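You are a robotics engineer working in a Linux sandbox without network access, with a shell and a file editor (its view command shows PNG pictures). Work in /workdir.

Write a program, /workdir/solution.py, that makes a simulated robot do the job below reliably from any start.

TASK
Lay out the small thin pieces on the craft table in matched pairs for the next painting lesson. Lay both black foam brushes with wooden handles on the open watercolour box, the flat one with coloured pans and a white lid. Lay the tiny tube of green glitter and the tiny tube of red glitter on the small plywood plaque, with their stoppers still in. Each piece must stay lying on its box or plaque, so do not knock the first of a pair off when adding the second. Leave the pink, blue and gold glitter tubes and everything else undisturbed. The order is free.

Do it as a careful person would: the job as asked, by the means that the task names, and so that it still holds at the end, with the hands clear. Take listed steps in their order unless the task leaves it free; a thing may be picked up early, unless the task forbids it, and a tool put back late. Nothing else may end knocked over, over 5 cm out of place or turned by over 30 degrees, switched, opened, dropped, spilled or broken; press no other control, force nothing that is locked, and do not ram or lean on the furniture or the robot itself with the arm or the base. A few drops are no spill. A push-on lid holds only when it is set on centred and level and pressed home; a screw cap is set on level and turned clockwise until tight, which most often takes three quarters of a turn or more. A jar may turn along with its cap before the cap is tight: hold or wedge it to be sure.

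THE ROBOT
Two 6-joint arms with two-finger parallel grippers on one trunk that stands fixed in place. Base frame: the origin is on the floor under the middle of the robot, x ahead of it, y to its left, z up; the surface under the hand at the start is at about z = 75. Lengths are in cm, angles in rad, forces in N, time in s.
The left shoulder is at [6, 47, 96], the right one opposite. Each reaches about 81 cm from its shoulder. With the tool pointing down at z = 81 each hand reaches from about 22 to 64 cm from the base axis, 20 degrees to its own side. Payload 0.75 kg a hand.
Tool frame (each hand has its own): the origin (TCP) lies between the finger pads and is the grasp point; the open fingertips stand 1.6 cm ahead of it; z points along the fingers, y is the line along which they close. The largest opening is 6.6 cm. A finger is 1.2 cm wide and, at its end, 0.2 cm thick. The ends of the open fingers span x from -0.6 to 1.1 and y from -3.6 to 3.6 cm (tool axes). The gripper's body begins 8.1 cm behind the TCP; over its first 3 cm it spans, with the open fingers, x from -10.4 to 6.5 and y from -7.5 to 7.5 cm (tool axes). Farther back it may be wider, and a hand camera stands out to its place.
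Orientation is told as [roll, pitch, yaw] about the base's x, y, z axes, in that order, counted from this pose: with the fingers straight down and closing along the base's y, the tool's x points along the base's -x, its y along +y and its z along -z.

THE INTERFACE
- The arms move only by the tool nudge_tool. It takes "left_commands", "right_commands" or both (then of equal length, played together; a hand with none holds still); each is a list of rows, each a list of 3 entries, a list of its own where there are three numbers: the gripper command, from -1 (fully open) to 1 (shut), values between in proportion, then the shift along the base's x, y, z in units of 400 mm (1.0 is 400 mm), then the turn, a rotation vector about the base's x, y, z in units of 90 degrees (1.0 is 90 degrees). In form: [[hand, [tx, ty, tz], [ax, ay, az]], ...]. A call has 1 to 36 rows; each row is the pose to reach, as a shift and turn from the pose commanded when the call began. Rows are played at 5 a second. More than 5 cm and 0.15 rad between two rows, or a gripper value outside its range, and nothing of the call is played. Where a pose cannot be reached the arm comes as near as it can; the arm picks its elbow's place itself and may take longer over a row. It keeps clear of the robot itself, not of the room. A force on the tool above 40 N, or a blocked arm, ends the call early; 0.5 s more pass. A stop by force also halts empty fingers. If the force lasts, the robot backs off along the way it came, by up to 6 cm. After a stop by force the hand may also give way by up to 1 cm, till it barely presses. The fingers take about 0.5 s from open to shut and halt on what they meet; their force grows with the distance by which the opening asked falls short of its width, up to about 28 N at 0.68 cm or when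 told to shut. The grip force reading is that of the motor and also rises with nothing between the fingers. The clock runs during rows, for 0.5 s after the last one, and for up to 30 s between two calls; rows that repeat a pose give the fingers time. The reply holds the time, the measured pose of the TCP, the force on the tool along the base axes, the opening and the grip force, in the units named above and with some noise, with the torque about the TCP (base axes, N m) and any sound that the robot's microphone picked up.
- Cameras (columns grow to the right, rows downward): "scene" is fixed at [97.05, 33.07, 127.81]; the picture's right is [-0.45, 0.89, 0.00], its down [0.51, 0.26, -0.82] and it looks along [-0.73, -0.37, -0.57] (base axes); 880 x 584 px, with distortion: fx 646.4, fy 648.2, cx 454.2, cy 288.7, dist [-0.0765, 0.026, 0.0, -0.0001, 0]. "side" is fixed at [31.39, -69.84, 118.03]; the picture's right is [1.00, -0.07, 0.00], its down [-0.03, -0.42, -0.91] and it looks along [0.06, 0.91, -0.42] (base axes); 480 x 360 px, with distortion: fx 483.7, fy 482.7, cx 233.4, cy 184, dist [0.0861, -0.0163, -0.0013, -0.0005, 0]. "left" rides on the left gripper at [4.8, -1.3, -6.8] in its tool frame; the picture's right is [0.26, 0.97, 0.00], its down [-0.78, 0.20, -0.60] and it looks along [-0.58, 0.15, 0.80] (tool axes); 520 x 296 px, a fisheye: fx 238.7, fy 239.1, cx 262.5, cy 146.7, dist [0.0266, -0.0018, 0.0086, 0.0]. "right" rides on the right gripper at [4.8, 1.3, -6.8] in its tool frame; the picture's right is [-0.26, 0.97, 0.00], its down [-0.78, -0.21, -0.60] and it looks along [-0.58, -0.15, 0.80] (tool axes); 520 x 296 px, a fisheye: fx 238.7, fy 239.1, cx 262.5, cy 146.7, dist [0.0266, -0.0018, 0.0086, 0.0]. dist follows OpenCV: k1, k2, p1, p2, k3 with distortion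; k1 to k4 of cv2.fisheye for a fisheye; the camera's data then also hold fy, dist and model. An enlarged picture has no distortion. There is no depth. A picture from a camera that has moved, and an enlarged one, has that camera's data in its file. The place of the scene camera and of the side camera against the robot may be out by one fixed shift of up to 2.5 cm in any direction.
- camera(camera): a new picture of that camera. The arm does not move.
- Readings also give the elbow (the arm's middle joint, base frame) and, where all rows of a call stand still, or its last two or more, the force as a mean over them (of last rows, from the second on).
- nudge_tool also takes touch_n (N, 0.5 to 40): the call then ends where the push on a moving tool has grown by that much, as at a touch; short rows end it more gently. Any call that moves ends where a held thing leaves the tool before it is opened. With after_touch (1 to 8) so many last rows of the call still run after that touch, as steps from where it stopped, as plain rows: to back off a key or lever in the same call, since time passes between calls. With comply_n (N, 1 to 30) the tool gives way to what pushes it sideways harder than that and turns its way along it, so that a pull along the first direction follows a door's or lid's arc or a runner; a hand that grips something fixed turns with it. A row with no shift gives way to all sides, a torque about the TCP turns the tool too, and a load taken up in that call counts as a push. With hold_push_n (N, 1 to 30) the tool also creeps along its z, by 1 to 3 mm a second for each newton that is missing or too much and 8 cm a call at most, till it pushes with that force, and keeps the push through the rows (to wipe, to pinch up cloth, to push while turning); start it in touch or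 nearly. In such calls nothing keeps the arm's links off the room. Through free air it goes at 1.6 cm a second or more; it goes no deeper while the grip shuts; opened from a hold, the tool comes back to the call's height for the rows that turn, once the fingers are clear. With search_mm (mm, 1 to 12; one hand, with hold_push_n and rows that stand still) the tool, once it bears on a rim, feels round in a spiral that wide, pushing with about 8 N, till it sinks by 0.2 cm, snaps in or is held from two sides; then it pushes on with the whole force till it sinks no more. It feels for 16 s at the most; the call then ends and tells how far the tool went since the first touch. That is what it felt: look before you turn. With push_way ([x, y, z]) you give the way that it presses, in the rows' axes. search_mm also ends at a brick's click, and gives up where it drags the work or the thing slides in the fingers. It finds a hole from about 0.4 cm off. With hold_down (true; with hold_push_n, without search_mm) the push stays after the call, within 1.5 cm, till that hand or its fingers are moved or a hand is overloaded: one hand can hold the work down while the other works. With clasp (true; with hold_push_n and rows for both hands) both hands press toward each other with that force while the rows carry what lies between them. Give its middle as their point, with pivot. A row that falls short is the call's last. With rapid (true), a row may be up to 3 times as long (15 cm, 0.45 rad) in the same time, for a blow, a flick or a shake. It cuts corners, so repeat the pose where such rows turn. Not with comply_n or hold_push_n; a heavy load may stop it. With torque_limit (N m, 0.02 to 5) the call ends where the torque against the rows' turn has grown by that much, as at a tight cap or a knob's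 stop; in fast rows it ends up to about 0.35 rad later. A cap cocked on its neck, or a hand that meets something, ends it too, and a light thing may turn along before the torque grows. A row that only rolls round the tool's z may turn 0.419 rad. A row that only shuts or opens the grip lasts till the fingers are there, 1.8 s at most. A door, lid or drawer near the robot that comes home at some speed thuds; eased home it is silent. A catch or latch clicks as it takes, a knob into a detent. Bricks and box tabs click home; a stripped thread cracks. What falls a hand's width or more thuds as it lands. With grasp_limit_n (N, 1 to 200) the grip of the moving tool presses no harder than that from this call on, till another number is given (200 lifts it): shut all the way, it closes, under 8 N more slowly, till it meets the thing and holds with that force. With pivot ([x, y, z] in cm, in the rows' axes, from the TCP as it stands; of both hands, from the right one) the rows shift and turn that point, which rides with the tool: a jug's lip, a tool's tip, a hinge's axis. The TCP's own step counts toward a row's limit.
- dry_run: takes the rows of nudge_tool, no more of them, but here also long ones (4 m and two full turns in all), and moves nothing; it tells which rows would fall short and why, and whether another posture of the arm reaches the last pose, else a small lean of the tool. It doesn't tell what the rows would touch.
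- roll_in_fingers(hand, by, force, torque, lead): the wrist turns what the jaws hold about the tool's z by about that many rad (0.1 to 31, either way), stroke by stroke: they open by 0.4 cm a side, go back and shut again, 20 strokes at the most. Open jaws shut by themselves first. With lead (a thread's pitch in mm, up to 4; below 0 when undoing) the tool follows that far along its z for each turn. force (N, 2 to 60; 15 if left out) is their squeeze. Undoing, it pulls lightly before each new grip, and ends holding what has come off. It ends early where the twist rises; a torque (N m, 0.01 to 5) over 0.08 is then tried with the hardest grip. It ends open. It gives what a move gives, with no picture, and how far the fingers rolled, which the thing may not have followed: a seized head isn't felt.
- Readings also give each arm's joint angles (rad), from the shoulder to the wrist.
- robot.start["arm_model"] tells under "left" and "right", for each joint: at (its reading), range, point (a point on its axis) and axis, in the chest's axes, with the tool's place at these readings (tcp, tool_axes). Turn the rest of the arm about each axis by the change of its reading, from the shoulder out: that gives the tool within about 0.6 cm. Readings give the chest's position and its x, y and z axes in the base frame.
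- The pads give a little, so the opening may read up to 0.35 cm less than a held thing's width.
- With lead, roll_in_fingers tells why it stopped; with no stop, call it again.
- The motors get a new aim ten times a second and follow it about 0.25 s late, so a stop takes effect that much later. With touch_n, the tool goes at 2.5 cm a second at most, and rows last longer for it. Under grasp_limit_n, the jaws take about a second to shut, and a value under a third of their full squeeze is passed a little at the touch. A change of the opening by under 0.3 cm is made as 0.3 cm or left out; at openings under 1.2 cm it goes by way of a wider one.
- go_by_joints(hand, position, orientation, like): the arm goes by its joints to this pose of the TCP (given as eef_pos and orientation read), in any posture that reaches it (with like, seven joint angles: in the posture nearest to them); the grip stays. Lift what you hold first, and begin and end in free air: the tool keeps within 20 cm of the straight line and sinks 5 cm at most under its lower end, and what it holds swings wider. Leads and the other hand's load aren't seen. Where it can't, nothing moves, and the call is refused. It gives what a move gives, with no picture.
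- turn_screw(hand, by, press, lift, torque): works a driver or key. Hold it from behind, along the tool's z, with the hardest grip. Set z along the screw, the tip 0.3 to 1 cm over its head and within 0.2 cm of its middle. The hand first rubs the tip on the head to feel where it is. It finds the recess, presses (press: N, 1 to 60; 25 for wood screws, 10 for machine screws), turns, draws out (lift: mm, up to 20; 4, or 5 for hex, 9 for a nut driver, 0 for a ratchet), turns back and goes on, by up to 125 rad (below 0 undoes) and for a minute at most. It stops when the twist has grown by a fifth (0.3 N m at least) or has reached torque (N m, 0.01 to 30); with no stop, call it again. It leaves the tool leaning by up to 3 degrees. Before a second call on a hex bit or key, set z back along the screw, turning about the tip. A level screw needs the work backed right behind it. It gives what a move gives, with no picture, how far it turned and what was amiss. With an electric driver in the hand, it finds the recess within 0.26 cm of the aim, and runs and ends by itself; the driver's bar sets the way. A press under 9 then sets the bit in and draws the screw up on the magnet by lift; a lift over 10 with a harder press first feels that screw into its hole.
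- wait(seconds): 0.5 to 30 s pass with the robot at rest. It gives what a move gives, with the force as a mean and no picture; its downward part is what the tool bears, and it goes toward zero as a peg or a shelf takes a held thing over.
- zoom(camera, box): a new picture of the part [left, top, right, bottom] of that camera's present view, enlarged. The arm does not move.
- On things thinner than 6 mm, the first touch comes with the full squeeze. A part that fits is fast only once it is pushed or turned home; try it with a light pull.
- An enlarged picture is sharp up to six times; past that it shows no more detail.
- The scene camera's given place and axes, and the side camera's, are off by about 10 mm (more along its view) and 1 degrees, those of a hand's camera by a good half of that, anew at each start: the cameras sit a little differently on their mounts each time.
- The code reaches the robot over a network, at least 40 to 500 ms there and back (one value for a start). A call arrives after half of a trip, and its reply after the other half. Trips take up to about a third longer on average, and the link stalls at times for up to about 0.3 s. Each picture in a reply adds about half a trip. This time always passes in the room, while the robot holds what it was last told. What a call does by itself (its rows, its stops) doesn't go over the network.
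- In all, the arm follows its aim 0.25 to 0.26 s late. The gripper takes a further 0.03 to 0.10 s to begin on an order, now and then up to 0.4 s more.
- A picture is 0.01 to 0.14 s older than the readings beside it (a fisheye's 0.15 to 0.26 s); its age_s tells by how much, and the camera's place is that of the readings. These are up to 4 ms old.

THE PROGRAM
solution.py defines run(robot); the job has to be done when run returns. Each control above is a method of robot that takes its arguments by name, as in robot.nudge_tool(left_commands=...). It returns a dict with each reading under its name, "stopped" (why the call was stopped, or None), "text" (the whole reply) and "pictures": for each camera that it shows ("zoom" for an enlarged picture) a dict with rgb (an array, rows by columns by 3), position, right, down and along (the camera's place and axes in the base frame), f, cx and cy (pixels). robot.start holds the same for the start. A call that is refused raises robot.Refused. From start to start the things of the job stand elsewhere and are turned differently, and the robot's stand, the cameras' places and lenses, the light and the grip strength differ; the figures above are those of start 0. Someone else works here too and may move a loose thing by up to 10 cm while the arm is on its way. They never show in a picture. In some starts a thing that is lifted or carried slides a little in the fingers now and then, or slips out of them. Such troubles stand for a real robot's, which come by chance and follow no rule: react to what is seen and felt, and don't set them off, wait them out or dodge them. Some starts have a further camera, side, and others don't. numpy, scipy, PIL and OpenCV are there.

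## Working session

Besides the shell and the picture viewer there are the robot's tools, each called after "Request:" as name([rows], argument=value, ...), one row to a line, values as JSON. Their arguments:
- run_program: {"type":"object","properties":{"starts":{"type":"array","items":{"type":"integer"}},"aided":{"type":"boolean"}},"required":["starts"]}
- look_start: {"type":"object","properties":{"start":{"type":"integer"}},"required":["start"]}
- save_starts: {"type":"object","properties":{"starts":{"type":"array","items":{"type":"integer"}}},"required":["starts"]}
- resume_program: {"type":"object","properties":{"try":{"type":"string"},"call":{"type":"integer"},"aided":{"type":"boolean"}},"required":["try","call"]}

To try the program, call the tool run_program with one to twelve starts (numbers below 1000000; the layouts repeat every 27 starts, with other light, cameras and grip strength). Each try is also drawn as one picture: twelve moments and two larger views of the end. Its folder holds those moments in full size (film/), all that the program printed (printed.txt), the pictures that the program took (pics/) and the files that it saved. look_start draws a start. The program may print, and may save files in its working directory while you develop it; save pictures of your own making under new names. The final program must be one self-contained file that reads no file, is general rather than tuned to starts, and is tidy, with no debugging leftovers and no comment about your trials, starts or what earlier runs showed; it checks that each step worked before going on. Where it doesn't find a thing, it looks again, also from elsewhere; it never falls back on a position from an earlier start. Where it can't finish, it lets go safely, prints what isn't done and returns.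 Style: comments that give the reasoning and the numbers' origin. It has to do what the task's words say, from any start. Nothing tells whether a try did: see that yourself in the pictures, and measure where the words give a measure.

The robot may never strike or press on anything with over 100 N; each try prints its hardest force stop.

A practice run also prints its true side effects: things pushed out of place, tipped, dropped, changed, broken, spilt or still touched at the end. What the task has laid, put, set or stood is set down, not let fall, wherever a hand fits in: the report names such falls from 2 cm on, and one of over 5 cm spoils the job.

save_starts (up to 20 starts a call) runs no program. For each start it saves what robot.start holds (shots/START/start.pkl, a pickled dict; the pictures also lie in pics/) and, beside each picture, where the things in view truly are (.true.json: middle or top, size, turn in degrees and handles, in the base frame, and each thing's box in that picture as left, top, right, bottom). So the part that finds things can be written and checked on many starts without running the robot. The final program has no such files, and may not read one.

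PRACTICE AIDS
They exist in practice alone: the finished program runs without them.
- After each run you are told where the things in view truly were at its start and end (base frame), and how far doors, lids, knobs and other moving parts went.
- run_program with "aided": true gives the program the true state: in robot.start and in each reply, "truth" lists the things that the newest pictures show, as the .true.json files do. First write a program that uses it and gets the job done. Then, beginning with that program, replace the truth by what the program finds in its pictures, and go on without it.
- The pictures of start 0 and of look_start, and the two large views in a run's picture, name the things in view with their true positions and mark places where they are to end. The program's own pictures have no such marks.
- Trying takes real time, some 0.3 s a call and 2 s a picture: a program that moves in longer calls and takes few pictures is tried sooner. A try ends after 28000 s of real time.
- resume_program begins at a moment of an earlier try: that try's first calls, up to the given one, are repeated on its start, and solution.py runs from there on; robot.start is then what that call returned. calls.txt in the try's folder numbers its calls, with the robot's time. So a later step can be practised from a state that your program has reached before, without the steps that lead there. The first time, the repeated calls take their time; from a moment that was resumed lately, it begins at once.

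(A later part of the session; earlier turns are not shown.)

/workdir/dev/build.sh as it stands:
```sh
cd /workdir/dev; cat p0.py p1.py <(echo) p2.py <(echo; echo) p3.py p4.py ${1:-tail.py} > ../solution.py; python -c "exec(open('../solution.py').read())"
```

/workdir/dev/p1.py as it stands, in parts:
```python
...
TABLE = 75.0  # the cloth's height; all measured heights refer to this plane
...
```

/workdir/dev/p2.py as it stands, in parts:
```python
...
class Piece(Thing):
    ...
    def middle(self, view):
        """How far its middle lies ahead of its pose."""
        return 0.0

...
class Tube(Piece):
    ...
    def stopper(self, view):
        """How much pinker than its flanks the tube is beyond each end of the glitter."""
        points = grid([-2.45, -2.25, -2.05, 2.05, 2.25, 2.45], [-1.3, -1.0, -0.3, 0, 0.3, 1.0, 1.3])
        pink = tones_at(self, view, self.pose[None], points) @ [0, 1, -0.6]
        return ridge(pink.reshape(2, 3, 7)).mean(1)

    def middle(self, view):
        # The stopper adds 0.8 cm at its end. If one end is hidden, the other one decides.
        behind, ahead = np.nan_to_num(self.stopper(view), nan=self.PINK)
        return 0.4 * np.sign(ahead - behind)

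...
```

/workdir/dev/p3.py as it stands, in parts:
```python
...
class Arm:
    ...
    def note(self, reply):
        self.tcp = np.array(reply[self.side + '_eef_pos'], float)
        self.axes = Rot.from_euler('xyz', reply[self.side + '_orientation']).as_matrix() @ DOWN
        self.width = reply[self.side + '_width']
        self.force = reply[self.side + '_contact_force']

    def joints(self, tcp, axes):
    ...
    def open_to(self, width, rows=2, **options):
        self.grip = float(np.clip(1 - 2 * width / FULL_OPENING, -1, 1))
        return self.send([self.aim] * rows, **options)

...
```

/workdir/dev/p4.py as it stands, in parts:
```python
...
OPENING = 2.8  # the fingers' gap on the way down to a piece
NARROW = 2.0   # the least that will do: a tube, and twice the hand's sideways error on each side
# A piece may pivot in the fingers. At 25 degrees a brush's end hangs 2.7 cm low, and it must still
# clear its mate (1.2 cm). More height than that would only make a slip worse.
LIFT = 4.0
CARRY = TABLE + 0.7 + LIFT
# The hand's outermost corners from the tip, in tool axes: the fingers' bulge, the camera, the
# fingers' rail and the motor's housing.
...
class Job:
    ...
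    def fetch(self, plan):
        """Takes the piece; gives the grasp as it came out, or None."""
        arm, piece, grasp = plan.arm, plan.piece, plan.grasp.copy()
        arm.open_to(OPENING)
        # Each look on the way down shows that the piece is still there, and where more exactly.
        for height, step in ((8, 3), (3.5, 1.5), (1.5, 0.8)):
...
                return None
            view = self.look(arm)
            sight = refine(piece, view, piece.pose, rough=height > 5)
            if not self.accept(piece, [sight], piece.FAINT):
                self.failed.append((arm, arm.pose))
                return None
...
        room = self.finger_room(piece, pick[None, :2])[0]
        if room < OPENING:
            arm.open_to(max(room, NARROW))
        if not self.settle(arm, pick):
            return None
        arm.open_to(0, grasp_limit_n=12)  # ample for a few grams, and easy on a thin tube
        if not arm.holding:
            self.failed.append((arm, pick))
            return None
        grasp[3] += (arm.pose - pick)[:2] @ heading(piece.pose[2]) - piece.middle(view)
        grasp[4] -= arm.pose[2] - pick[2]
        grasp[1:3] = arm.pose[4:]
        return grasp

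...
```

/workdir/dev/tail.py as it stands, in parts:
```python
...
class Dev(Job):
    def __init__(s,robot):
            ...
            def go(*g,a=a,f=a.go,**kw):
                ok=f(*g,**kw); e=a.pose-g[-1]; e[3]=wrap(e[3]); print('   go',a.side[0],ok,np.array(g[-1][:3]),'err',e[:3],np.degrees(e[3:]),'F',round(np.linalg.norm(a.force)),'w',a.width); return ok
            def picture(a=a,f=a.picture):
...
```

```bash
cd /workdir/dev; python - <<'E'
p2=open('p2.py').read(); p3=open('p3.py').read(); p4=open('p4.py').read(); t=open('tail.py').read()
def sub(s,a,b,n=1):
    assert s.count(a)==n,(a,s.count(a)); return s.replace(a,b)
p2=sub(p2,"# The stopper adds 0.8 cm at its end. If one end is hidden, the other one decides.","# The tube reaches 1.2 cm farther at its stopper. If one end is hidden, the other decides.")
p2=sub(p2,"return 0.4 * np.sign(ahead - behind)","return 0.6 * np.sign(ahead - behind)")
p3=sub(p3,"        self.force = reply[self.side + '_contact_force']\n","        self.dbg = reply[self.side + '_contact_force']\n")
t=sub(t,"np.linalg.norm(a.force)","np.linalg.norm(a.dbg)")
p4=sub(p4,'''# A piece may pivot in the fingers. At 25 degrees a brush's end hangs 2.7 cm low, and it must still
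# clear its mate (1.2 cm). More height than that would only make a slip worse.
LIFT = 4.0
CARRY = TABLE + 0.7 + LIFT
''','''# A piece is carried no higher than needed, so that it does not fall far if it slips. On its way it
# has to clear the sponge (3.2 cm); on arrival its mate (1.2 cm), even if an end droops by 2 cm.
CARRY = TABLE + 4.7
LIFT = 3.3
''')
p4=sub(p4,'''        arm.open_to(OPENING)
        # Each look''','''        arm.open_to(OPENING)
        middles = []
        # Each look''')
p4=sub(p4,'''                self.failed.append((arm, arm.pose))
                return None
        pick =''','''                self.failed.append((arm, arm.pose))
                return None
            middles.append(piece.middle(view))
        pick =''')
p4=sub(p4,"- piece.middle(view)\n","- np.median(middles)\n")
open('p2.py','w').write(p2); open('p3.py','w').write(p3); open('p4.py','w').write(p4); open('tail.py','w').write(t)
E
awk 'length>100' p[0-4].py; grep -n "def fetch" -A 34 p4.py; python plantest.py 0 | tr '\n' ';'; bash build.sh
```

```text
400:    def fetch(self, plan):
401-        """Takes the piece; gives the grasp as it came out, or None."""
402-        arm, piece, grasp = plan.arm, plan.piece, plan.grasp.copy()
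403-        arm.open_to(OPENING)
404-        middles = []
405-        # Each look on the way down shows that the piece is still there, and where more exactly.
406-        for height, step in ((8, 3), (3.5, 1.5), (1.5, 0.8)):
407-            if not self.reach(arm, backed(pick_pose(piece, piece.pose, grasp), height), step=step):
408-                return None
409-            view = self.look(arm)
410-            sight = refine(piece, view, piece.pose, rough=height > 5)
411-            if not self.accept(piece, [sight], piece.FAINT):
412-                self.failed.append((arm, arm.pose))
413-                return None
414-            middles.append(piece.middle(view))
415-        pick = pick_pose(piece, piece.pose, grasp)
416-        room = self.finger_room(piece, pick[None, :2])[0]
417-        if room < OPENING:
418-            arm.open_to(max(room, NARROW))
419-        if not self.settle(arm, pick):
420-            return None
421-        arm.open_to(0, grasp_limit_n=12)  # ample for a few grams, and easy on a thin tube
422-        if not arm.holding:
423-            self.failed.append((arm, pick))
424-            return None
425-        grasp[3] += (arm.pose - pick)[:2] @ heading(piece.pose[2]) - np.median(middles)
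426-        grasp[4] -= arm.pose[2] - pick[2]
427-        grasp[1:3] = arm.pose[4:]
428-        return grasp
429-
430-    def carry(self, plan, grasp, spots):
431-        """Carries the piece to above the best of the spots; gives that spot and the place pose."""
432-        arm = plan.arm
433-        spot, place = self.aim(plan, grasp, spots)
434-        if place is None:
0  rR5 gR2 sL4 fL3 5s;1  rR6 gR2 fL1 sL1 5s;2  gR4 cl2.7 rR2 sL4 fL6 5s;3  gR4 cl3.7 rR2 fL5 sL3 5s;4  rR5 gR2 sL7 fL5 6s;5  gR5 rR2 sL7 fL6 6s;6  rR4 gR1 sL5 fL4 5s;7  rR4 gR2 sL5 fR5 5s;8  gR4 rR2 sL1 fL2 5s;9  rR3 gR2 sL3 fR5 5s;10  rR3 gR2 cl2.7 fL1 sL1 5s;11  rR3 gR2 cl2.7 fL10 sL9 9s;12  gR3 rR2 fR7 sL12 RELAY sR5 8s;13  rR2 gR1 fL1 sL1 5s;14  gR3 rR2 fL10 sL7 7s;15  rR4 gR2 fL3 sL3 5s;16  rR8 gR2 fL1 sL0 5s;17  gR4 rR2 fR5 sL9 RELAY sR3 8s;18  rR4 gR2 cl2.7 sL5 fL4 5s;19  gR4 rR2 sL8 fR4 8s;20  rR3 gR2 sL4 fL2 5s;21  gR4 rR2 fR5 sL7 5s;22  rR3 gR1 sL3 fR11 RELAY fL3 8s;23  gR4 rR2 sL7 fL6 7s;24  rR0 gR0 sL1 fR7 5s;25  rR4 gR2 sL15 fL9 9s;26  rR4 gR2 sL2 fL2 5s;
```

Request:
run_program(starts=[197,200,201,203,206,211,214], aided=true)

```text
start 197: the program ran to its end; ended at 234 s after 122 calls; force stops 0; side effects: none; picture: runs/022_start197/film.png
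truly, at the start (base frame, cm): foam brush middle [29.6, -6.6, 75.6], turned -102.0 degrees; paint box middle [47.0, 2.6, 75.8], turned 177.0 degrees; foam brush middle [31.0, 12.5, 75.6], turned 49.0 degrees; glitter tube middle [35.6, -10.1, 75.6], turned -170.0 degrees; plywood plaque middle [51.2, -13.7, 75.3], turned -64.0 degrees; glitter tube middle [34.7, -20.2, 75.6], turned 165.0 degrees; sponge middle [52.5, 24.0, 76.6]; stopper middle [36.3, -12.3, 75.7], turned -170.0 degrees; stopper middle [34.3, -22.4, 75.7], turned 165.0 degrees; white paint jar lid middle [53.0, 37.0, 79.7], turned -90.0 degrees; white paint jar middle [53.0, 37.0, 77.5], turned -90.0 degrees; stopper middle [67.2, 15.5, 76.0], turned -57.0 degrees; clay-filled pot middle [65.0, -0.8, 77.0], turned 180.0 degrees; sequin sachet middle [67.8, 18.7, 76.0], turned 177.0 degrees; glitter tube middle [69.4, 16.3, 75.8], turned -57.0 degrees; steel dish middle [69.2, 17.0, 75.6], turned 180.0 degrees
truly, at the end (base frame, cm): foam brush middle [47.2, 7.1, 77.0], turned -5.0 degrees; paint box middle [47.0, 2.7, 75.8], turned 177.0 degrees; foam brush middle [47.0, 4.0, 77.1], turned 176.0 degrees; glitter tube middle [50.9, -15.5, 76.2], turned -78.0 degrees; plywood plaque middle [51.2, -13.7, 75.3], turned -64.0 degrees; glitter tube middle [50.6, -12.5, 76.2], turned -83.0 degrees; white paint jar lid middle [53.0, 37.0, 79.7], turned -90.0 degrees; white paint jar middle [53.0, 37.0, 77.5], turned -90.0 degrees; sponge middle [52.5, 24.0, 76.6]; pink paint jar lid middle [53.0, 45.0, 79.7], turned -90.0 degrees; small cotton boll middle [58.7, -34.1, 78.8], turned 180.0 degrees; statice sprig middle [59.1, -35.1, 79.3], turned 180.0 degrees; stopper middle [48.7, -16.0, 76.2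], turned -78.0 degrees; bunny tail middle [60.4, -32.7, 79.9], turned 180.0 degrees; pink paint jar middle [53.0, 45.0, 77.5], turned -90.0 degrees; seed head middle [60.6, -35.4, 79.4], turned 180.0 degrees
END [1, 1, 1, 1] [1, 1, 1, 1]

start 200: the program ran to its end; ended at 280 s after 150 calls; force stops 0; side effects: none; picture: runs/022_start200/film.png
truly, at the start (base frame, cm): foam brush middle [34.1, 4.1, 75.6], turned 171.0 degrees; paint box middle [55.4, 2.2, 75.8], turned -24.0 degrees; foam brush middle [33.3, 13.8, 75.6], turned 160.0 degrees; glitter tube middle [40.6, -15.1, 75.6], turned -170.0 degrees; plywood plaque middle [60.2, -24.7, 75.3], turned -102.0 degrees; glitter tube middle [39.7, -25.2, 75.6], turned 165.0 degrees; stopper middle [39.3, -27.4, 75.7], turned 165.0 degrees; stopper middle [41.2, -17.3, 75.7], turned -170.0 degrees; lemon yellow marker cap middle [68.0, -30.7, 83.8], turned -175.0 degrees; small cotton boll middle [63.7, -39.1, 78.8], turned 180.0 degrees; statice sprig middle [64.1, -40.1, 79.3], turned 180.0 degrees; bunny tail middle [65.4, -37.7, 79.9], turned 180.0 degrees; cotton boll middle [64.8, -36.3, 79.1], turned 180.0 degrees; grey marker cap middle [69.3, -33.6, 84.5], turned -116.0 degrees; white marker cap middle [68.7, -28.1, 83.9], turned 165.0 degrees; seed head middle [65.6, -40.4, 79.4], turned 180.0 degrees
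truly, at the end (base frame, cm): foam brush middle [53.5, -2.2, 77.0], turned 155.0 degrees; paint box middle [55.5, 2.3, 75.8], turned -24.0 degrees; foam brush middle [53.8, 1.1, 77.0], turned -25.0 degrees; glitter tube middle [59.8, -26.0, 76.2], turned -108.0 degrees; plywood plaque middle [60.2, -24.7, 75.3], turned -102.0 degrees; glitter tube middle [60.4, -22.6, 76.2], turned -107.0 degrees; white paint jar lid middle [58.0, 32.0, 79.7], turned -90.0 degrees; pink paint jar lid middle [58.0, 40.0, 79.7], turned -90.0 degrees; white paint jar middle [58.0, 32.0, 77.5], turned -90.0 degrees; pink paint jar middle [58.0, 40.0, 77.5], turned -90.0 degrees; sponge middle [57.5, 19.0, 76.6]; small cotton boll middle [63.7, -39.1, 78.8], turned 180.0 degrees; stopper middle [62.0, -26.5, 76.3], turned -108.0 degrees; statice sprig middle [64.1, -40.1, 79.3], turned 180.0 degrees; cotton boll middle [64.8, -36.3, 79.1], turned 180.0 degrees; bunny tail middle [65.4, -37.7, 79.9], turned 180.0 degrees
END [1, 1, 1, 1] [1, 1, 1, 1]

start 201: the program ran to its end; ended at 310 s after 142 calls; force stops 0; side effects: none; picture: runs/022_start201/film.png
truly, at the start (base frame, cm): foam brush middle [29.4, 11.6, 75.6], turned -73.0 degrees; paint box middle [54.2, -1.3, 75.8], turned 8.0 degrees; foam brush middle [45.4, 18.8, 75.6], turned -166.0 degrees; glitter tube middle [40.6, -15.1, 75.6], turned -170.0 degrees; plywood plaque middle [54.6, -25.3, 75.3], turned -82.0 degrees; glitter tube middle [39.7, -25.1, 75.6], turned 165.0 degrees; stopper middle [39.3, -27.4, 75.7], turned 165.0 degrees; stopper middle [41.3, -17.3, 75.7], turned -170.0 degrees; lemon yellow marker cap middle [68.0, -30.7, 83.8], turned -175.0 degrees; white marker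 cap middle [68.7, -28.1, 83.9], turned 165.0 degrees; grey marker cap middle [69.3, -33.6, 84.5], turned -116.0 degrees; cotton boll middle [64.8, -36.2, 79.1], turned -180.0 degrees; bunny tail middle [65.4, -37.7, 79.9], turned -180.0 degrees; small cotton boll middle [63.7, -39.1, 78.8], turned 180.0 degrees; statice sprig middle [64.1, -40.1, 79.3], turned 180.0 degrees; royal blue marker cap middle [71.5, -31.4, 85.8], turned 3.0 degrees
truly, at the end (base frame, cm): foam brush middle [53.7, -3.0, 77.1], turned -172.0 degrees; paint box middle [54.2, -1.3, 75.8], turned 8.0 degrees; foam brush middle [52.7, -6.6, 77.0], turned -174.0 degrees; glitter tube middle [53.9, -26.7, 76.2], turned 76.0 degrees; plywood plaque middle [54.6, -25.3, 75.3], turned -81.0 degrees; glitter tube middle [54.9, -23.5, 76.2], turned 88.0 degrees; stopper middle [51.7, -26.4, 76.3], turned 76.0 degrees; white paint jar lid middle [58.0, 32.0, 79.7], turned -90.0 degrees; pink paint jar lid middle [58.0, 40.0, 79.7], turned -90.0 degrees; white paint jar middle [58.0, 32.0, 77.5], turned -90.0 degrees; stopper middle [57.2, -23.8, 76.3], turned 88.0 degrees; pink paint jar middle [58.0, 40.0, 77.5], turned -90.0 degrees; sponge middle [57.5, 19.0, 76.6]; small cotton boll middle [63.7, -39.1, 78.8], turned 180.0 degrees; statice sprig middle [64.1, -40.1, 79.3], turned 180.0 degrees; cotton boll middle [64.8, -36.2, 79.1], turned -180.0 degrees
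END [1, 1, 1, 1] [1, 1, 1, 1]

start 203: the program ran to its end; ended at 239 s after 120 calls; force stops 0; side effects: none; picture: runs/022_start203/film.png
truly, at the start (base frame, cm): foam brush middle [34.9, 5.1, 75.6], turned 67.0 degrees; paint box middle [48.2, 0.0, 75.8], turned 97.0 degrees; foam brush middle [27.7, 22.3, 75.6], turned -104.0 degrees; glitter tube middle [35.6, -15.1, 75.6], turned -170.0 degrees; plywood plaque middle [50.2, -18.9, 75.3], turned 103.0 degrees; glitter tube middle [34.7, -25.2, 75.6], turned 165.0 degrees; stopper middle [36.2, -17.3, 75.7], turned -170.0 degrees; stopper middle [34.3, -27.4, 75.7], turned 165.0 degrees; sponge middle [52.5, 19.0, 76.6]; white marker cap middle [63.7, -28.1, 83.9], turned 165.0 degrees; lemon yellow marker cap middle [63.0, -30.7, 83.8], turned -175.0 degrees; pale pink marker cap middle [66.1, -26.4, 84.0], turned 7.0 degrees; cotton boll middle [59.8, -36.3, 79.1], turned 180.0 degrees; grey marker cap middle [64.3, -33.6, 84.5], turned -116.0 degrees; clay-filled pot middle [62.8, -13.3, 77.0], turned 30.0 degrees; bunny tail middle [60.4, -37.7, 79.9], turned 180.0 degrees
truly, at the end (base frame, cm): foam brush middle [50.1, 1.7, 77.0], turned 98.0 degrees; paint box middle [48.2, 0.0, 75.8], turned 97.0 degrees; foam brush middle [53.6, 1.9, 77.1], turned -81.0 degrees; glitter tube middle [49.9, -20.8, 76.2], turned 83.0 degrees; plywood plaque middle [50.2, -18.9, 75.3], turned 103.0 degrees; glitter tube middle [50.1, -17.3, 76.2], turned -101.0 degrees; white paint jar lid middle [53.0, 32.0, 79.7], turned -90.0 degrees; pink paint jar lid middle [53.0, 40.0, 79.7], turned -90.0 degrees; stopper middle [47.7, -20.7, 76.3], turned 83.0 degrees; white paint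 jar middle [53.0, 32.0, 77.5], turned -90.0 degrees; pink paint jar middle [53.0, 40.0, 77.5], turned -90.0 degrees; sponge middle [52.5, 19.0, 76.6]; small cotton boll middle [58.7, -39.1, 78.8], turned 180.0 degrees; statice sprig middle [59.1, -40.1, 79.3], turned 180.0 degrees; stopper middle [52.4, -17.6, 76.3], turned -101.0 degrees; cotton boll middle [59.8, -36.3, 79.1], turned 180.0 degrees
END [1, 1, 1, 1] [1, 1, 1, 1]

start 206: the program ran to its end; ended at 270 s after 144 calls; force stops 0; side effects: none; picture: runs/022_start206/film.png
truly, at the start (base frame, cm): foam brush middle [36.4, -1.3, 75.6], turned 138.0 degrees; paint box middle [54.2, -4.5, 75.8], turned -8.0 degrees; foam brush middle [40.1, 16.0, 75.6], turned 10.0 degrees; glitter tube middle [40.6, -15.1, 75.6], turned -170.0 degrees; plywood plaque middle [55.7, -23.4, 75.3], turned -55.0 degrees; glitter tube middle [39.7, -25.1, 75.6], turned 165.0 degrees; statice sprig middle [64.1, -40.1, 79.3], turned 180.0 degrees; small cotton boll middle [63.7, -39.1, 78.8], turned 180.0 degrees; stopper middle [39.3, -27.4, 75.7], turned 165.0 degrees; bunny tail middle [65.4, -37.7, 79.9], turned -180.0 degrees; cotton boll middle [64.8, -36.2, 79.1], turned -180.0 degrees; lemon yellow marker cap middle [68.0, -30.7, 83.8], turned -175.0 degrees; seed head middle [65.6, -40.4, 79.4], turned 180.0 degrees; grey marker cap middle [69.3, -33.6, 84.5], turned -116.0 degrees; straw flower middle [67.0, -39.6, 79.9], turned -180.0 degrees; white marker cap middle [68.7, -28.1, 83.9], turned 165.0 degrees
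truly, at the end (base frame, cm): foam brush middle [53.4, -9.5, 77.0], turned -8.0 degrees; paint box middle [54.2, -4.6, 75.8], turned -8.0 degrees; foam brush middle [53.7, -6.2, 77.0], turned -8.0 degrees; glitter tube middle [55.8, -21.5, 76.2], turned 76.0 degrees; plywood plaque middle [55.7, -23.4, 75.3], turned -55.0 degrees; glitter tube middle [55.6, -24.5, 76.2], turned -103.0 degrees; white paint jar lid middle [58.0, 32.0, 79.7], turned -90.0 degrees; pink paint jar lid middle [58.0, 40.0, 79.7], turned -90.0 degrees; stopper middle [53.6, -21.2, 76.3], turned 76.0 degrees; white paint jar middle [58.0, 32.0, 77.5], turned -90.0 degrees; pink paint jar middle [58.0, 40.0, 77.5], turned -90.0 degrees; stopper middle [57.8, -24.8, 76.3], turned -104.0 degrees; sponge middle [57.5, 19.0, 76.6]; small cotton boll middle [63.7, -39.1, 78.8], turned 180.0 degrees; statice sprig middle [64.1, -40.1, 79.3], turned 180.0 degrees; cotton boll middle [64.8, -36.2, 79.1], turned -180.0 degrees
END [1, 1, 1, 1] [1, 1, 1, 1]

start 211: the program ran to its end; ended at 265 s after 142 calls; force stops 0; side effects: none; picture: runs/022_start211/film.png
truly, at the start (base frame, cm): foam brush middle [24.1, -7.3, 75.6], turned -97.0 degrees; paint box middle [50.9, 6.5, 75.8], turned -103.0 degrees; foam brush middle [38.0, 20.2, 75.6], turned 90.0 degrees; glitter tube middle [35.6, -10.1, 75.6], turned -170.0 degrees; plywood plaque middle [48.0, -22.5, 75.3], turned 68.0 degrees; glitter tube middle [34.7, -20.1, 75.6], turned 165.0 degrees; stopper middle [34.3, -22.4, 75.7], turned 165.0 degrees; sponge middle [52.5, 24.0, 76.6]; stopper middle [36.3, -12.3, 75.7], turned -170.0 degrees; lemon yellow marker cap middle [63.0, -25.7, 83.8], turned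 -175.0 degrees; small cotton boll middle [58.7, -34.1, 78.8], turned 180.0 degrees; statice sprig middle [59.1, -35.1, 79.3], turned 180.0 degrees; cotton boll middle [59.8, -31.2, 79.1], turned -180.0 degrees; bunny tail middle [60.4, -32.7, 79.9], turned -180.0 degrees; grey marker cap middle [64.3, -28.6, 84.5], turned -116.0 degrees; white marker cap middle [63.7, -23.1, 83.9], turned 165.0 degrees
truly, at the end (base frame, cm): foam brush middle [49.7, 7.1, 77.1], turned -101.0 degrees; paint box middle [50.9, 6.5, 75.8], turned -103.0 degrees; foam brush middle [46.3, 7.9, 77.0], turned 77.0 degrees; glitter tube middle [47.9, -24.5, 76.2], turned 63.0 degrees; plywood plaque middle [48.0, -22.5, 75.3], turned 68.0 degrees; glitter tube middle [48.2, -21.0, 76.2], turned -117.0 degrees; stopper middle [45.8, -23.6, 76.3], turned 63.0 degrees; white paint jar lid middle [53.0, 37.0, 79.7], turned -90.0 degrees; white paint jar middle [53.0, 37.0, 77.5], turned -90.0 degrees; stopper middle [50.3, -21.8, 76.3], turned -117.0 degrees; sponge middle [52.5, 24.0, 76.6]; pink paint jar lid middle [53.0, 45.0, 79.7], turned -90.0 degrees; small cotton boll middle [58.7, -34.1, 78.8], turned 180.0 degrees; statice sprig middle [59.1, -35.1, 79.3], turned 180.0 degrees; pink paint jar middle [53.0, 45.0, 77.5], turned -90.0 degrees; bunny tail middle [60.4, -32.7, 79.9], turned -180.0 degrees
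END [1, 1, 1, 1] [1, 1, 1, 1]

start 214: the program ran to its end; ended at 297 s after 143 calls; force stops 0; side effects: none; picture: runs/022_start214/film.png
truly, at the start (base frame, cm): foam brush middle [36.1, 2.8, 75.6], turned 21.0 degrees; paint box middle [57.3, 6.5, 75.8], turned 101.0 degrees; foam brush middle [31.7, 25.8, 75.6], turned 23.0 degrees; glitter tube middle [40.6, -10.1, 75.6], turned -170.0 degrees; plywood plaque middle [54.9, -23.2, 75.3], turned -168.0 degrees; glitter tube middle [39.7, -20.1, 75.6], turned 165.0 degrees; stopper middle [39.3, -22.4, 75.7], turned 165.0 degrees; stopper middle [41.3, -12.3, 75.7], turned -170.0 degrees; lemon yellow marker cap middle [68.0, -25.7, 83.8], turned -175.0 degrees; white marker cap middle [68.7, -23.1, 83.9], turned 165.0 degrees; cotton boll middle [64.8, -31.2, 79.1], turned -180.0 degrees; small cotton boll middle [63.7, -34.1, 78.8], turned 180.0 degrees; bunny tail middle [65.4, -32.7, 79.9], turned -180.0 degrees; statice sprig middle [64.1, -35.1, 79.3], turned 180.0 degrees; grey marker cap middle [69.3, -28.6, 84.5], turned -116.0 degrees; paper blossom middle [67.5, -30.9, 79.3], turned 180.0 degrees
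truly, at the end (base frame, cm): foam brush middle [58.9, 8.0, 77.0], turned -86.0 degrees; paint box middle [57.3, 6.5, 75.8], turned 101.0 degrees; foam brush middle [62.1, 7.7, 77.0], turned 92.0 degrees; glitter tube middle [54.0, -24.0, 76.2], turned 50.0 degrees; plywood plaque middle [54.9, -23.2, 75.3], turned -168.0 degrees; glitter tube middle [56.1, -21.6, 76.2], turned -130.0 degrees; white paint jar lid middle [58.0, 37.0, 79.7], turned -90.0 degrees; stopper middle [52.1, -22.7, 76.3], turned 50.0 degrees; white paint jar middle [58.0, 37.0, 77.5], turned -90.0 degrees; pink paint jar lid middle [58.0, 45.0, 79.7], turned -90.0 degrees; sponge middle [57.5, 24.0, 76.6]; pink paint jar middle [58.0, 45.0, 77.5], turned -90.0 degrees; stopper middle [58.0, -22.9, 76.3], turned -129.0 degrees; small cotton boll middle [63.7, -34.1, 78.8], turned 180.0 degrees; statice sprig middle [64.1, -35.1, 79.3], turned 180.0 degrees; cotton boll middle [64.8, -31.2, 79.1], turned -180.0 degrees
END [1, 1, 1, 1] [1, 1, 1, 1]
```

```bash
cd /workdir && cat dev/final.sh && bash dev/final.sh; wc -l solution.py; grep -n -i -E "dbg|truth|FAULT|open\(|pickle|imwrite" solution.py; awk 'length>100' solution.py | wc -l; python -c "import ast;ast.parse(open('solution.py').read())"; md5sum solution.py
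```

```text
cd /workdir/dev; cat p0.py p1.py <(echo) p2.py <(echo; echo) p3.py p4.py | grep -v 'self.dbg' > ../solution.py; python -c "exec(open('../solution.py').read())"
1429 solution.py
1252:            plan = min(plans, key=lambda plan: plan.cost, default=None)
1411:        faults = [f'the {thing.name} was not found' for thing in (*self.supports, *self.pieces)
1413:        faults += [f'the {piece.name} is not on the {piece.support.name}' for piece in self.pieces
1415:        faults += [f'the {piece.name} shows no stopper' for piece in self.pieces if not piece.whole]
1416:        print('Not done: ' + '; '.join(faults) + '.' if faults else
0
dc9f79674422b557d220fce7d1b5447f  solution.py
```

```bash
cd /workdir && ls; ls tries | tail -15
```

```text
dev
pics
runs
shots
solution.py
start0
viewls: cannot access 'tries': No such file or directory
```

```bash
cd /workdir && sed -n 1,480p solution.py
```

```text
"""Lays both foam brushes on the watercolour box and the red and green tubes on the plaque.

1. Each hand looks at the table from a few places. The tablecloth's print ties these views and the
   fixed camera's together, and from then on tells where a hand truly is whenever it looks.
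2. The box, the plaque and the four pieces are found by fitting their shapes and colours.
3. One piece at a time is taken, checked against the camera on the way down, carried low and set
   down beside its mate. One that only the other arm can deliver is left midway for that arm.
4. After every move all six things are looked at again, so that whatever has slipped, rolled or
   been moved is simply planned anew.

Lengths are in cm and angles in rad, in the robot's base frame.
"""
from collections import namedtuple
from copy import copy
from functools import cached_property, partial

import cv2
import numpy as np
from scipy.optimize import least_squares
from scipy.spatial.distance import cdist
from scipy.spatial.transform import Rotation as Rot

TABLE = 75.0  # the cloth's height; all measured heights refer to this plane
DOWN = np.diag([-1.0, 1.0, -1.0])  # the tool's axes with the fingers straight down
FULL_OPENING = 6.6
# The "tip" is the point midway between the two fingers' end edges, here in tool axes.
TIP = np.array([0.45, 0.0, 1.6])


def grid(*axes):
    """All combinations of the given values, one to a row."""
    return np.stack(np.meshgrid(*axes, indexing='ij'), -1).reshape(-1, len(axes)).astype(float)


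def wrap(angle):
    return (angle + np.pi) % (2 * np.pi) - np.pi


def heading(yaw):
    return np.array([np.cos(yaw), np.sin(yaw)])


def excess(values, limit):
    return np.maximum(values - limit, 0)


def shortfall(values, limit):
    return np.maximum(limit - values, 0)


# ---------------------------------------------------------------------------------------------
# Pictures
# ---------------------------------------------------------------------------------------------

class View:
    """An enlarged (hence undistorted) picture, with its camera's pose.

    The pose as read is wrong by `error`: a shift, and a rotation vector about `pivot`. For a hand
    camera the pivot is the tip, so that the same six numbers also correct the hand's pose.
    """

    def __init__(self, picture):
        self.rgb = picture['rgb']
        self.f = picture['f']
        self.centre = np.array([picture['cx'], picture['cy']])
        axes = np.array([picture['right'], picture['down'], picture['along']]).T
        self.read_axes = Rot.from_matrix(axes).as_matrix()
        self.read_place = np.array(picture['position'], float)
        self.pivot = self.read_place
        self.hidden = np.zeros(self.rgb.shape[:2], np.uint8)
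        self.correct(np.zeros(6))

    def pose_with(self, error):
        turn = Rot.from_rotvec(error[3:]).as_matrix()
        return self.pivot + error[:3] + turn @ (self.read_place - self.pivot), turn @ self.read_axes

    def correct(self, error):
        self.error = error
        self.place, self.axes = self.pose_with(error)

    def project(self, points):
        local = (points - self.place) @ self.axes
        return self.f * local[..., :2] / np.maximum(local[..., 2:], 1e-2) + self.centre

    def from_above(self, image, xs, ys, z, outside=0):
        """An image of this view redrawn on a level grid: a row for each x, a column for each y."""
        lens = np.array([[self.f, 0, self.centre[0]], [0, self.f, self.centre[1]], [0, 0, 1]])
        plane = np.array([[0, xs[1] - xs[0], xs[0]], [ys[1] - ys[0], 0, ys[0]], [0, 0, z]])
        plane[:, 2] -= self.place
        warp = lens @ self.axes.T @ plane
        top = cv2.warpPerspective(image, warp, (len(ys), len(xs)), borderValue=(outside,) * 4,
                                  flags=cv2.INTER_LINEAR | cv2.WARP_INVERSE_MAP)
        rows, columns = np.ogrid[:len(xs), :len(ys)]
        top[warp[2, 0] * columns + warp[2, 1] * rows + warp[2, 2] < 0] = outside  # behind the lens
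        return top

    @cached_property
    def tones(self):
        """Brightness, red over green and yellow over blue, as logarithms against the cloth's white.

        Ratios stay the same under another exposure or colour cast. Hidden pixels are NaN.
        """
        log = np.log(cv2.GaussianBlur(self.rgb.astype(np.float32), (0, 0), 0.7) + 10)
        tones = log @ np.float32([[1 / 3, 1, 0.5], [1 / 3, -1, 0.5], [1 / 3, 0, -1]])
        seen = tones[::4, ::4][self.hidden[::4, ::4] == 0]
        low, high = np.percentile(seen[:, 0], [70, 95])
        tones -= np.median(seen[(seen[:, 0] >= low) & (seen[:, 0] <= high)], axis=0)
        tones[self.hidden > 0] = np.nan
        return tones

    def on_cloth(self, rays, error=None):
        """Where rays, given in the camera's axes, meet the cloth."""
        place, axes = self.pose_with(self.error if error is None else error)
        ways = rays @ axes.T
        return place[:2] + ways[:, :2] * (TABLE - place[2]) / ways[:, 2:]


def sample(image, pixels, outside=0.0):
    """Bilinear values of an image at an array of pixel positions."""
    flat = pixels.reshape(-1, 2).astype(np.float32)
    rows = np.resize(flat, (len(flat) // 1024 + 1, 1024, 2))  # remap limits each side's length
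    values = cv2.remap(image, rows, None, cv2.INTER_LINEAR, borderValue=(outside,) * 4)
    values = values.reshape(rows.shape[0] * 1024, *image.shape[2:])[:len(flat)]
    return values.reshape(pixels.shape[:-1] + image.shape[2:])


class Cloth:
    """Uses the tablecloth's leaf print, as seen in this run, to tell where a camera truly is.

    The readings are off by several degrees and millimetres, which is more than the pieces are
    thick. Pictures of one plane must agree where they overlap, and that fixes their poses.
    """
    AREA = np.array([[15.0, -48.0], [80.0, 48.0]])  # the table in front of the robot
    NOISE = 0.06                                    # of a matched spot on the cloth, cm

    def __init__(self):
        self.keys = []

    def find_spots(self, view):
        """SIFT features of the view, taken from its picture of the cloth as seen from above."""
        height = view.place[2] - TABLE
        step = np.clip(height / 200, 0.06, 0.11)  # about one pixel of the camera
        low = np.maximum(self.AREA[0], view.place[:2] - 2.6 * height)
        high = np.minimum(self.AREA[1], view.place[:2] + 2.6 * height)
        xs, ys = np.arange(low[0], high[0], step), np.arange(low[1], high[1], step)
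        rgb = view.from_above(view.rgb, xs, ys, TABLE)
        grey = rgb.mean(2, dtype=np.float32)
        # Leave out grazing sight, and whatever is too dark or too colourful to be cloth.
        usable = np.hypot(xs[:, None] - view.place[0], ys - view.place[1]) < 2.6 * height
        usable &= (grey > 0.3 * np.percentile(view.rgb, 80)) & (np.ptp(rgb, axis=2) < 0.55 * grey)
        usable &= view.from_above(view.hidden, xs, ys, TABLE, 1) == 0
        usable = cv2.erode(usable.astype(np.uint8), np.ones((7, 7), np.uint8))
        if not usable.any():
            view.rays = np.zeros((0, 3))
            return
        left, top, width, depth = cv2.boundingRect(usable)
        part = np.s_[top:top + depth, left:left + width]
        xs, ys, grey, usable = xs[part[0]], ys[part[1]], grey[part], usable[part]
        # Dividing by the local mean takes out the exposure and the soft shadows.
        weight, log = usable.astype(np.float32), np.log(grey + 10)
        size = (int(3 / step),) * 2
        mean = cv2.blur(log * weight, size) / (cv2.blur(weight, size) + 1e-6)
        flat = np.clip(128 + 300 * (log - mean) * weight, 0, 255).astype(np.uint8)
        sift = cv2.SIFT_create(2500, contrastThreshold=0.02, enable_precise_upscale=True)
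        # All these top views are turned alike, so the features need no direction of their own.
        spots = {key.pt: cv2.KeyPoint(*key.pt, key.size, 0, key.response, key.octave)
                 for key in sift.detect(flat, usable)}
        spots, view.marks = sift.compute(flat, list(spots.values()))
        places = np.array([[xs[0] + s.pt[1] * step, ys[0] + s.pt[0] * step, TABLE] for s in spots])
        view.rays = (places.reshape(-1, 3) - view.place) @ view.axes

    @staticmethod
    def match(a, b, radius):
        """Pairs of rays of two views that look at the same spots, at most `radius` apart now."""
        none = np.zeros((0, 3)), np.zeros((0, 3))
        if min(len(a.rays), len(b.rays)) < 8:
            return none
        at_a, at_b = a.on_cloth(a.rays), b.on_cloth(b.rays)
        near = cdist(at_a, at_b) < radius
        found = cv2.BFMatcher().knnMatch(a.marks, b.marks, 2, mask=near.astype(np.uint8))
        pairs = [(m[0].queryIdx, m[0].trainIdx) for m in found
                 if len(m) == 2 and m[0].distance < min(0.8 * m[1].distance, 280)]
        if len(pairs) < 8:
            return none
        i, j = np.array(pairs).T
        _, agree = cv2.estimateAffine2D(at_a[i], at_b[j], ransacReprojThreshold=0.1 + 0.1 * radius)
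        keep = np.flatnonzero(agree)
        if len(keep) < 8:
            return none
        keep = keep[::len(keep) // 120 + 1]
        return a.rays[i[keep]], b.rays[j[keep]]

    def adjust(self, fixed_view, hand_views):
        """Finds the first views' errors jointly; tells whether all could be tied in.

        hand_views holds one list for each arm.
        """
        views = [fixed_view] + [view for own in hand_views for view in own]
        groups = [[views.index(view) for view in own] for own in hand_views]
        for view in views:
            self.find_spots(view)

        def misfit(x):
            errors = x.reshape(-1, 6)
            # Stated sizes of the errors (cm, rad). An arm's error changes little with its pose.
            parts = [errors[0] / np.repeat([2.0, 0.02], 3)]
            for group in groups:
                mean = errors[group].mean(0)
                parts += [mean / np.repeat([0.5, 0.06], 3),
                          ((errors[group] - mean) / np.repeat([0.2, 0.012], 3)).ravel()]
            # Misfits are taken relative to the cameras' heights, or shrinking all would pay.
            size = [(v.pose_with(e)[0][2] - TABLE) / (v.read_place[2] - TABLE)
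                    for v, e in zip(views, errors)]
            for (i, j), (rays_i, rays_j) in pairs.items():
                gaps = views[i].on_cloth(rays_i, errors[i]) - views[j].on_cloth(rays_j, errors[j])
                parts.append(gaps.ravel() / (self.NOISE * (size[i] + size[j])))
            return np.concatenate(parts)

        # Matches are first sought as far apart as the stated errors allow, then closely.
        x = np.zeros(6 * len(views))
        for radius, spread in ((7.0, 8.0), (1.5, 1.0)):
            pairs = {(i, j): self.match(views[i], views[j], radius)
                     for i in range(len(views)) for j in range(i)}
            x = least_squares(misfit, x, loss='cauchy' if radius < 2 else 'soft_l1', f_scale=spread,
                              x_scale=np.tile(np.repeat([1, 0.05], 3), len(views)), max_nfev=25).x
            for view, error in zip(views, x.reshape(-1, 6)):
                view.correct(error)
        support = [sum(len(rays[0]) for pair, rays in pairs.items() if i in pair)
                   for i in range(len(views))]
        self.keys = [copy(view) for view, count in zip(views, support) if count >= 30]
        return len(self.keys) == len(views)

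    def register(self, view):
        """Corrects a further view's pose; tells whether the cloth fixed it well."""
        self.find_spots(view)
        guess = view.error
        # The seven first views cover the whole table; of the later ones the nearest are used.
        later = sorted(self.keys[7:], key=lambda key: np.linalg.norm(key.place - view.place))
        keys = self.keys[:7] + later[:3]
        rays, places = [], []
        for key in keys:
            own, known = self.match(view, key, 2.0)
            rays.append(own)
            places.append(key.on_cloth(known))
        rays, places = np.vstack(rays), np.vstack(places)
        if len(rays) < 15:
            return False

        def misfit(error):
            gaps = (view.on_cloth(rays, error) - places).ravel() / self.NOISE
            return np.concatenate([gaps, (error - guess) / np.repeat([0.5, 0.015], 3)])

        fit = least_squares(misfit, guess, loss='soft_l1', x_scale=np.repeat([1, 0.05], 3))
        fit = least_squares(misfit, fit.x, loss='cauchy', x_scale=np.repeat([1, 0.05], 3))
        agreeing = (np.hypot(*fit.fun[:-6].reshape(-1, 2).T) < 2).sum()
        doubt = np.sqrt(np.diag(np.linalg.pinv(fit.jac.T @ fit.jac))[:3].sum())
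        if agreeing < 15 or doubt > 0.1:  # over a millimetre: the last correction is the better one
            return False
        view.correct(fit.x)
        if agreeing >= 40 and all(np.linalg.norm(k.place - view.place) > 4 for k in self.keys):
            self.keys.append(copy(view))
        return True



# ---------------------------------------------------------------------------------------------
# Things: their shapes (measured in enlarged pictures, cm) and how they are recognised
# ---------------------------------------------------------------------------------------------

def placed(points, poses):
    """Points (n, 2) of a thing's own frame in the base frame, for poses (..., 3) of x, y, yaw."""
    poses = np.asarray(poses)[..., None, :]
    cos, sin = np.cos(poses[..., 2]), np.sin(poses[..., 2])
    u, v = points[:, 0], points[:, 1]
    return np.stack([poses[..., 0] + cos * u - sin * v, poses[..., 1] + sin * u + cos * v], -1)


def shift(points, pose, other):
    """How far a thing's points move, at most, from one pose to the other."""
    return abs(placed(points, pose) - placed(points, other)).max()


def evidence(contrast, scale):
    """The mean of contrasts squashed into -1..1. Up to a third may be hidden at no loss."""
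    votes = (contrast / (abs(contrast) + scale)).reshape(len(contrast), -1)
    return np.nansum(votes, 1) / np.maximum(np.isfinite(votes).sum(1), votes.shape[1] * 2 / 3)


def share(likeness):
    """The mean of likenesses from 0 to 1, for each pose; what is hidden counts as 0."""
    return np.nan_to_num(np.clip(likeness, 0, 1)).reshape(len(likeness), -1).mean(1)


def both(a, b):
    """A score that is high only where both are."""
    return np.sqrt(excess(a, -0.1) * excess(b, -0.1)) - 0.1


def within(tones, ranges):
    """The share of tones in a material's ranges; a hidden one gets the benefit of the doubt."""
    beyond = excess(np.maximum(ranges[:, 0] - tones, tones - ranges[:, 1]), 0) @ [3, 10, 10]
    return share(np.nan_to_num(1 - beyond, nan=0.85))


def ridge(cue):
    """By how much a rod stands out from both flanks, from seven samples across it."""
    return cue[..., 2:5].mean(-1) - np.fmax(cue[..., :2].mean(-1), cue[..., 5:].mean(-1))


def blur(image, size):
    """Smooths a top view on the SEARCH_STEP grid over about `size` cm."""
    return cv2.GaussianBlur(image, (0, 0), size / SEARCH_STEP / 2.5)


def patches(image, size):
    """What is left of a top view without the areas that are more than `size` cm wide."""
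    square = np.ones((int(size / SEARCH_STEP),) * 2, np.uint8)
    return cv2.morphologyEx(image.astype(np.float32), cv2.MORPH_TOPHAT, square)


SEARCH_STEP = 0.25
# The ranges of light, red and yellow (see View.tones) in which 98 % of a material's pixels fall,
# in the light as well as in the hand's shadow. PLAIN is the cloth or the plywood.
CLOTH = np.array([[-1.2, 1.0], [-0.15, 0.17], [-0.25, 0.3]])
PLAIN = np.array([[-1.2, 1.0], [-0.15, 0.3], [-0.25, 0.6]])
PLYWOOD = np.array([[-1.2, 0.3], [0.05, 0.35], [0.2, 0.7]])
HANDLE = np.array([[-1.2, 0.4], [-0.05, 0.22], [0.02, 0.4]])
FOAM = np.array([[-4.0, -0.75], [-0.05, 0.16], [-0.2, 0.16]])
RED_GLITTER = np.array([[-1.25, 0.0], [0.3, 1.15], [0.05, 0.6]])
GREEN_GLITTER = np.array([[-1.25, 0.0], [-0.7, -0.12], [-0.13, 0.33]])


class Thing:
    """Something to be found. Each kind has

    score(tones): how well it fits a view at many poses at once, from about 0 to 1, where
        tones(points) gives the view's tones at points of its frame, HEIGHT above its bed;
    hints(top): points of its frame, each with a rough map, from a top view's tones, of where
        that point might be.
    """
    CLEAR = 0.5   # a score between those of the thing (0.6 to 0.8) and of its look-alikes (to 0.43)
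    FAINT = 0.22  # enough where it is expected, under the hand; an empty place scores below 0.1

    def __init__(self, name):
        self.name = name
        self.pose = None  # x, y, yaw where it was last seen

    def is_other(self, pose):
        """Whether this is the pose of another thing of the same kind."""
        return False

    def bed(self, poses, along):
        """The height of its underside at these distances ahead of its middle, for each pose."""
        return np.full((len(poses), len(along)), TABLE)


class Support(Thing):
    """What pieces are laid on. Each kind has

    SLOTS: places for a piece (u, v, direction, cost), in pairs that lie side by side;
    SPACING: the distance between a pair, which leaves room for a finger;
    top(points) and cost(points): its surface's height, and how unwelcome a piece is there.
    """

    def inside(self, points):
        """How far points lie inside the outline; negative outside."""
        corners = placed(self.OUTLINE, self.pose)
        sides = np.roll(corners, -1, 0) - corners
        inward = sides[:, ::-1] * [-1, 1] / np.linalg.norm(sides, axis=1, keepdims=True)
        return np.sum((points[..., None, :] - corners) * inward, -1).min(-1)


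class Plaque(Support):
    OUTLINE = np.array([[-4.55, -3], [3.45, -3], [4.6, 0], [3.45, 3], [-4.55, 3]])
    HEIGHT = 0.6
    CLEAR, FAINT = 0.4, 0.28
    SPACING = 3.1
    # Tubes that lie across the plaque have more room to roll than those that lie along it.
    SLOTS = np.array([[-0.35 - side * np.sin(way), side * np.cos(way), way, np.cos(way) ** 2]
                      for way, side in grid(np.radians(range(0, 180, 15)), [-1.55, 1.55])])

    @staticmethod
    def tan(tones):
        """Plywood is 0.35 yellower than the cloth; a shadow is a little too, but is darker."""
        light, red, yellow = np.moveaxis(tones, -1, 0)
        return yellow + 0.25 * light - 2 * excess(yellow, 0.65) - 2 * excess(abs(red - 0.17), 0.2)

    def hints(self, top):
        return [((0, 0), blur(patches(np.clip(self.tan(top), 0, 0.25), 10), 5))]

    def score(self, tones):
        sides = np.roll(self.OUTLINE, -1, 0) - self.OUTLINE
        points = [corner + part * side + depth * side[::-1] * [-1, 1] / np.linalg.norm(side)
                  for corner, side in zip(self.OUTLINE, sides)
                  for part in np.linspace(0.15, 0.85, round(np.linalg.norm(side) / 1.5))
                  for depth in (0.6, 0.2, -0.2, -0.6)]
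        rim = tones(np.array(points))
        tan = self.tan(rim).reshape(-1, len(points) // 4, 2, 2).mean(-1)
        face = tones(grid([-3.8, -1.5, 0.7, 3], [-2.4, 0, 2.4]))
        # The edge of a printed leaf or of a shadow makes a step of up to 0.08.
        edges = evidence(excess(tan[..., 0] - tan[..., 1], 0.08), 0.07)
        return edges * within(face, PLYWOOD) * within(rim[:, 3::4], CLOTH)

    def top(self, points):
        return np.full(points.shape[:-1], TABLE + self.HEIGHT)

    def cost(self, points):
        return np.zeros(points.shape[:-1])


class Box(Support):
    """The tray of pans is the half at negative v. The open lid is only a last resort."""
    OUTLINE = np.array([[-8.25, -6.7], [8.25, -6.7], [8.25, 6.7], [-8.25, 6.7]])
    HEIGHT = 1.45
    CLEAR, FAINT = 0.3, 0.2
    SPACING = 3.3
    SLOTS = np.array([[u, v, 0, 0.4 * abs(u)] for u in (0, -1.3, 1.3)
                      for v in (-1.6, -4.9, -3.2, 3.3, 1.8, 4.9)])
    # The colourful pans (2 x 2.6 cm): u, v, red over green, yellow over blue.
    PANS = np.array([[-6.2, -1.8, -0.64, -0.61], [-3.72, -1.8, -0.55, 0.03],
                     [-1.24, -1.8, -0.29, 0.6], [1.24, -1.8, 0.28, 0.58],
                     [-6.2, -4.9, 0.09, 1.1], [-3.72, -4.9, 0.44, 0.88],
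                     [-1.24, -4.9, 0.92, 0.48], [1.24, -4.9, 0.74, 0.15],
                     [3.72, -4.9, 0.3, -0.46], [6.2, -4.9, -0.22, -0.7]])

    @staticmethod
    def paint(tones, colour):
        # Gloss and the camera change a pan's saturation, but hardly its hue.
        strength = np.clip(np.sum(tones[..., 1:] * colour, -1) / np.sum(colour ** 2, -1), 0.8, 1.5)
        return np.exp(-np.sum((tones[..., 1:] - strength[..., None] * colour) ** 2, -1) / 0.22 ** 2)

    def hints(self, top):
        return [(pan[:2], blur(patches(self.paint(top, pan[2:]), 4), 2)) for pan in self.PANS]

    def score(self, tones):
        points = self.PANS[:, None, :2] + grid([-0.8, 0, 0.8], [-1.1, 0, 1.1])
        seen = tones(points.reshape(-1, 2)).reshape(-1, len(self.PANS), 9, 3)
        return share(self.paint(seen, self.PANS[:, None, 2:]))

    def on_lid(self, points):
        return (points - self.pose[:2]) @ heading(self.pose[2] + np.pi / 2) > 0

    def top(self, points):
        return TABLE + np.where(self.on_lid(points), 0.4, self.HEIGHT)

    def cost(self, points):
        return 25.0 * self.on_lid(points)


class Piece(Thing):
    """What is to be laid out. Each kind has

    DISCS (u, v, radius) that cover it, and its two ENDS;
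    GRIPS: where along u it may be held, best first;
    WING: its flat part's half width, by which it hangs lower when the hand rolls;
    ROLLS: the hand's rolls at which it may be let go without rolling away;
    GAP: how far above its ground it is let go.
    """
    HEIGHT = 0.6  # of a lying piece's axis above its ground: all are 1.2 cm thick

    def __init__(self, name, support):
        super().__init__(name)
        self.support = support
        self.mate = None
        self.under = []  # what it may lie on besides the table
        self.whole = True

    def ground(self, points):
        """The height of the table or the support at these points."""
        height = np.full(points.shape[:-1], TABLE)
        for support in self.under:
            if support.pose is not None:
                height = np.where(support.inside(points) > 0, support.top(points), height)
        return height

    def bed(self, poses, along):
        # Its very ends are left out, as they may seem to be over what they only lie against.
        us = np.linspace(0.1, 1, 5) * (self.ENDS[1, 0] - 0.8)
        behind, ahead = (self.ground(placed(grid(side * us, [0]), poses)) for side in (-1, 1))
        # It may lean on an edge: it rests on the two points that hold its middle highest.
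```

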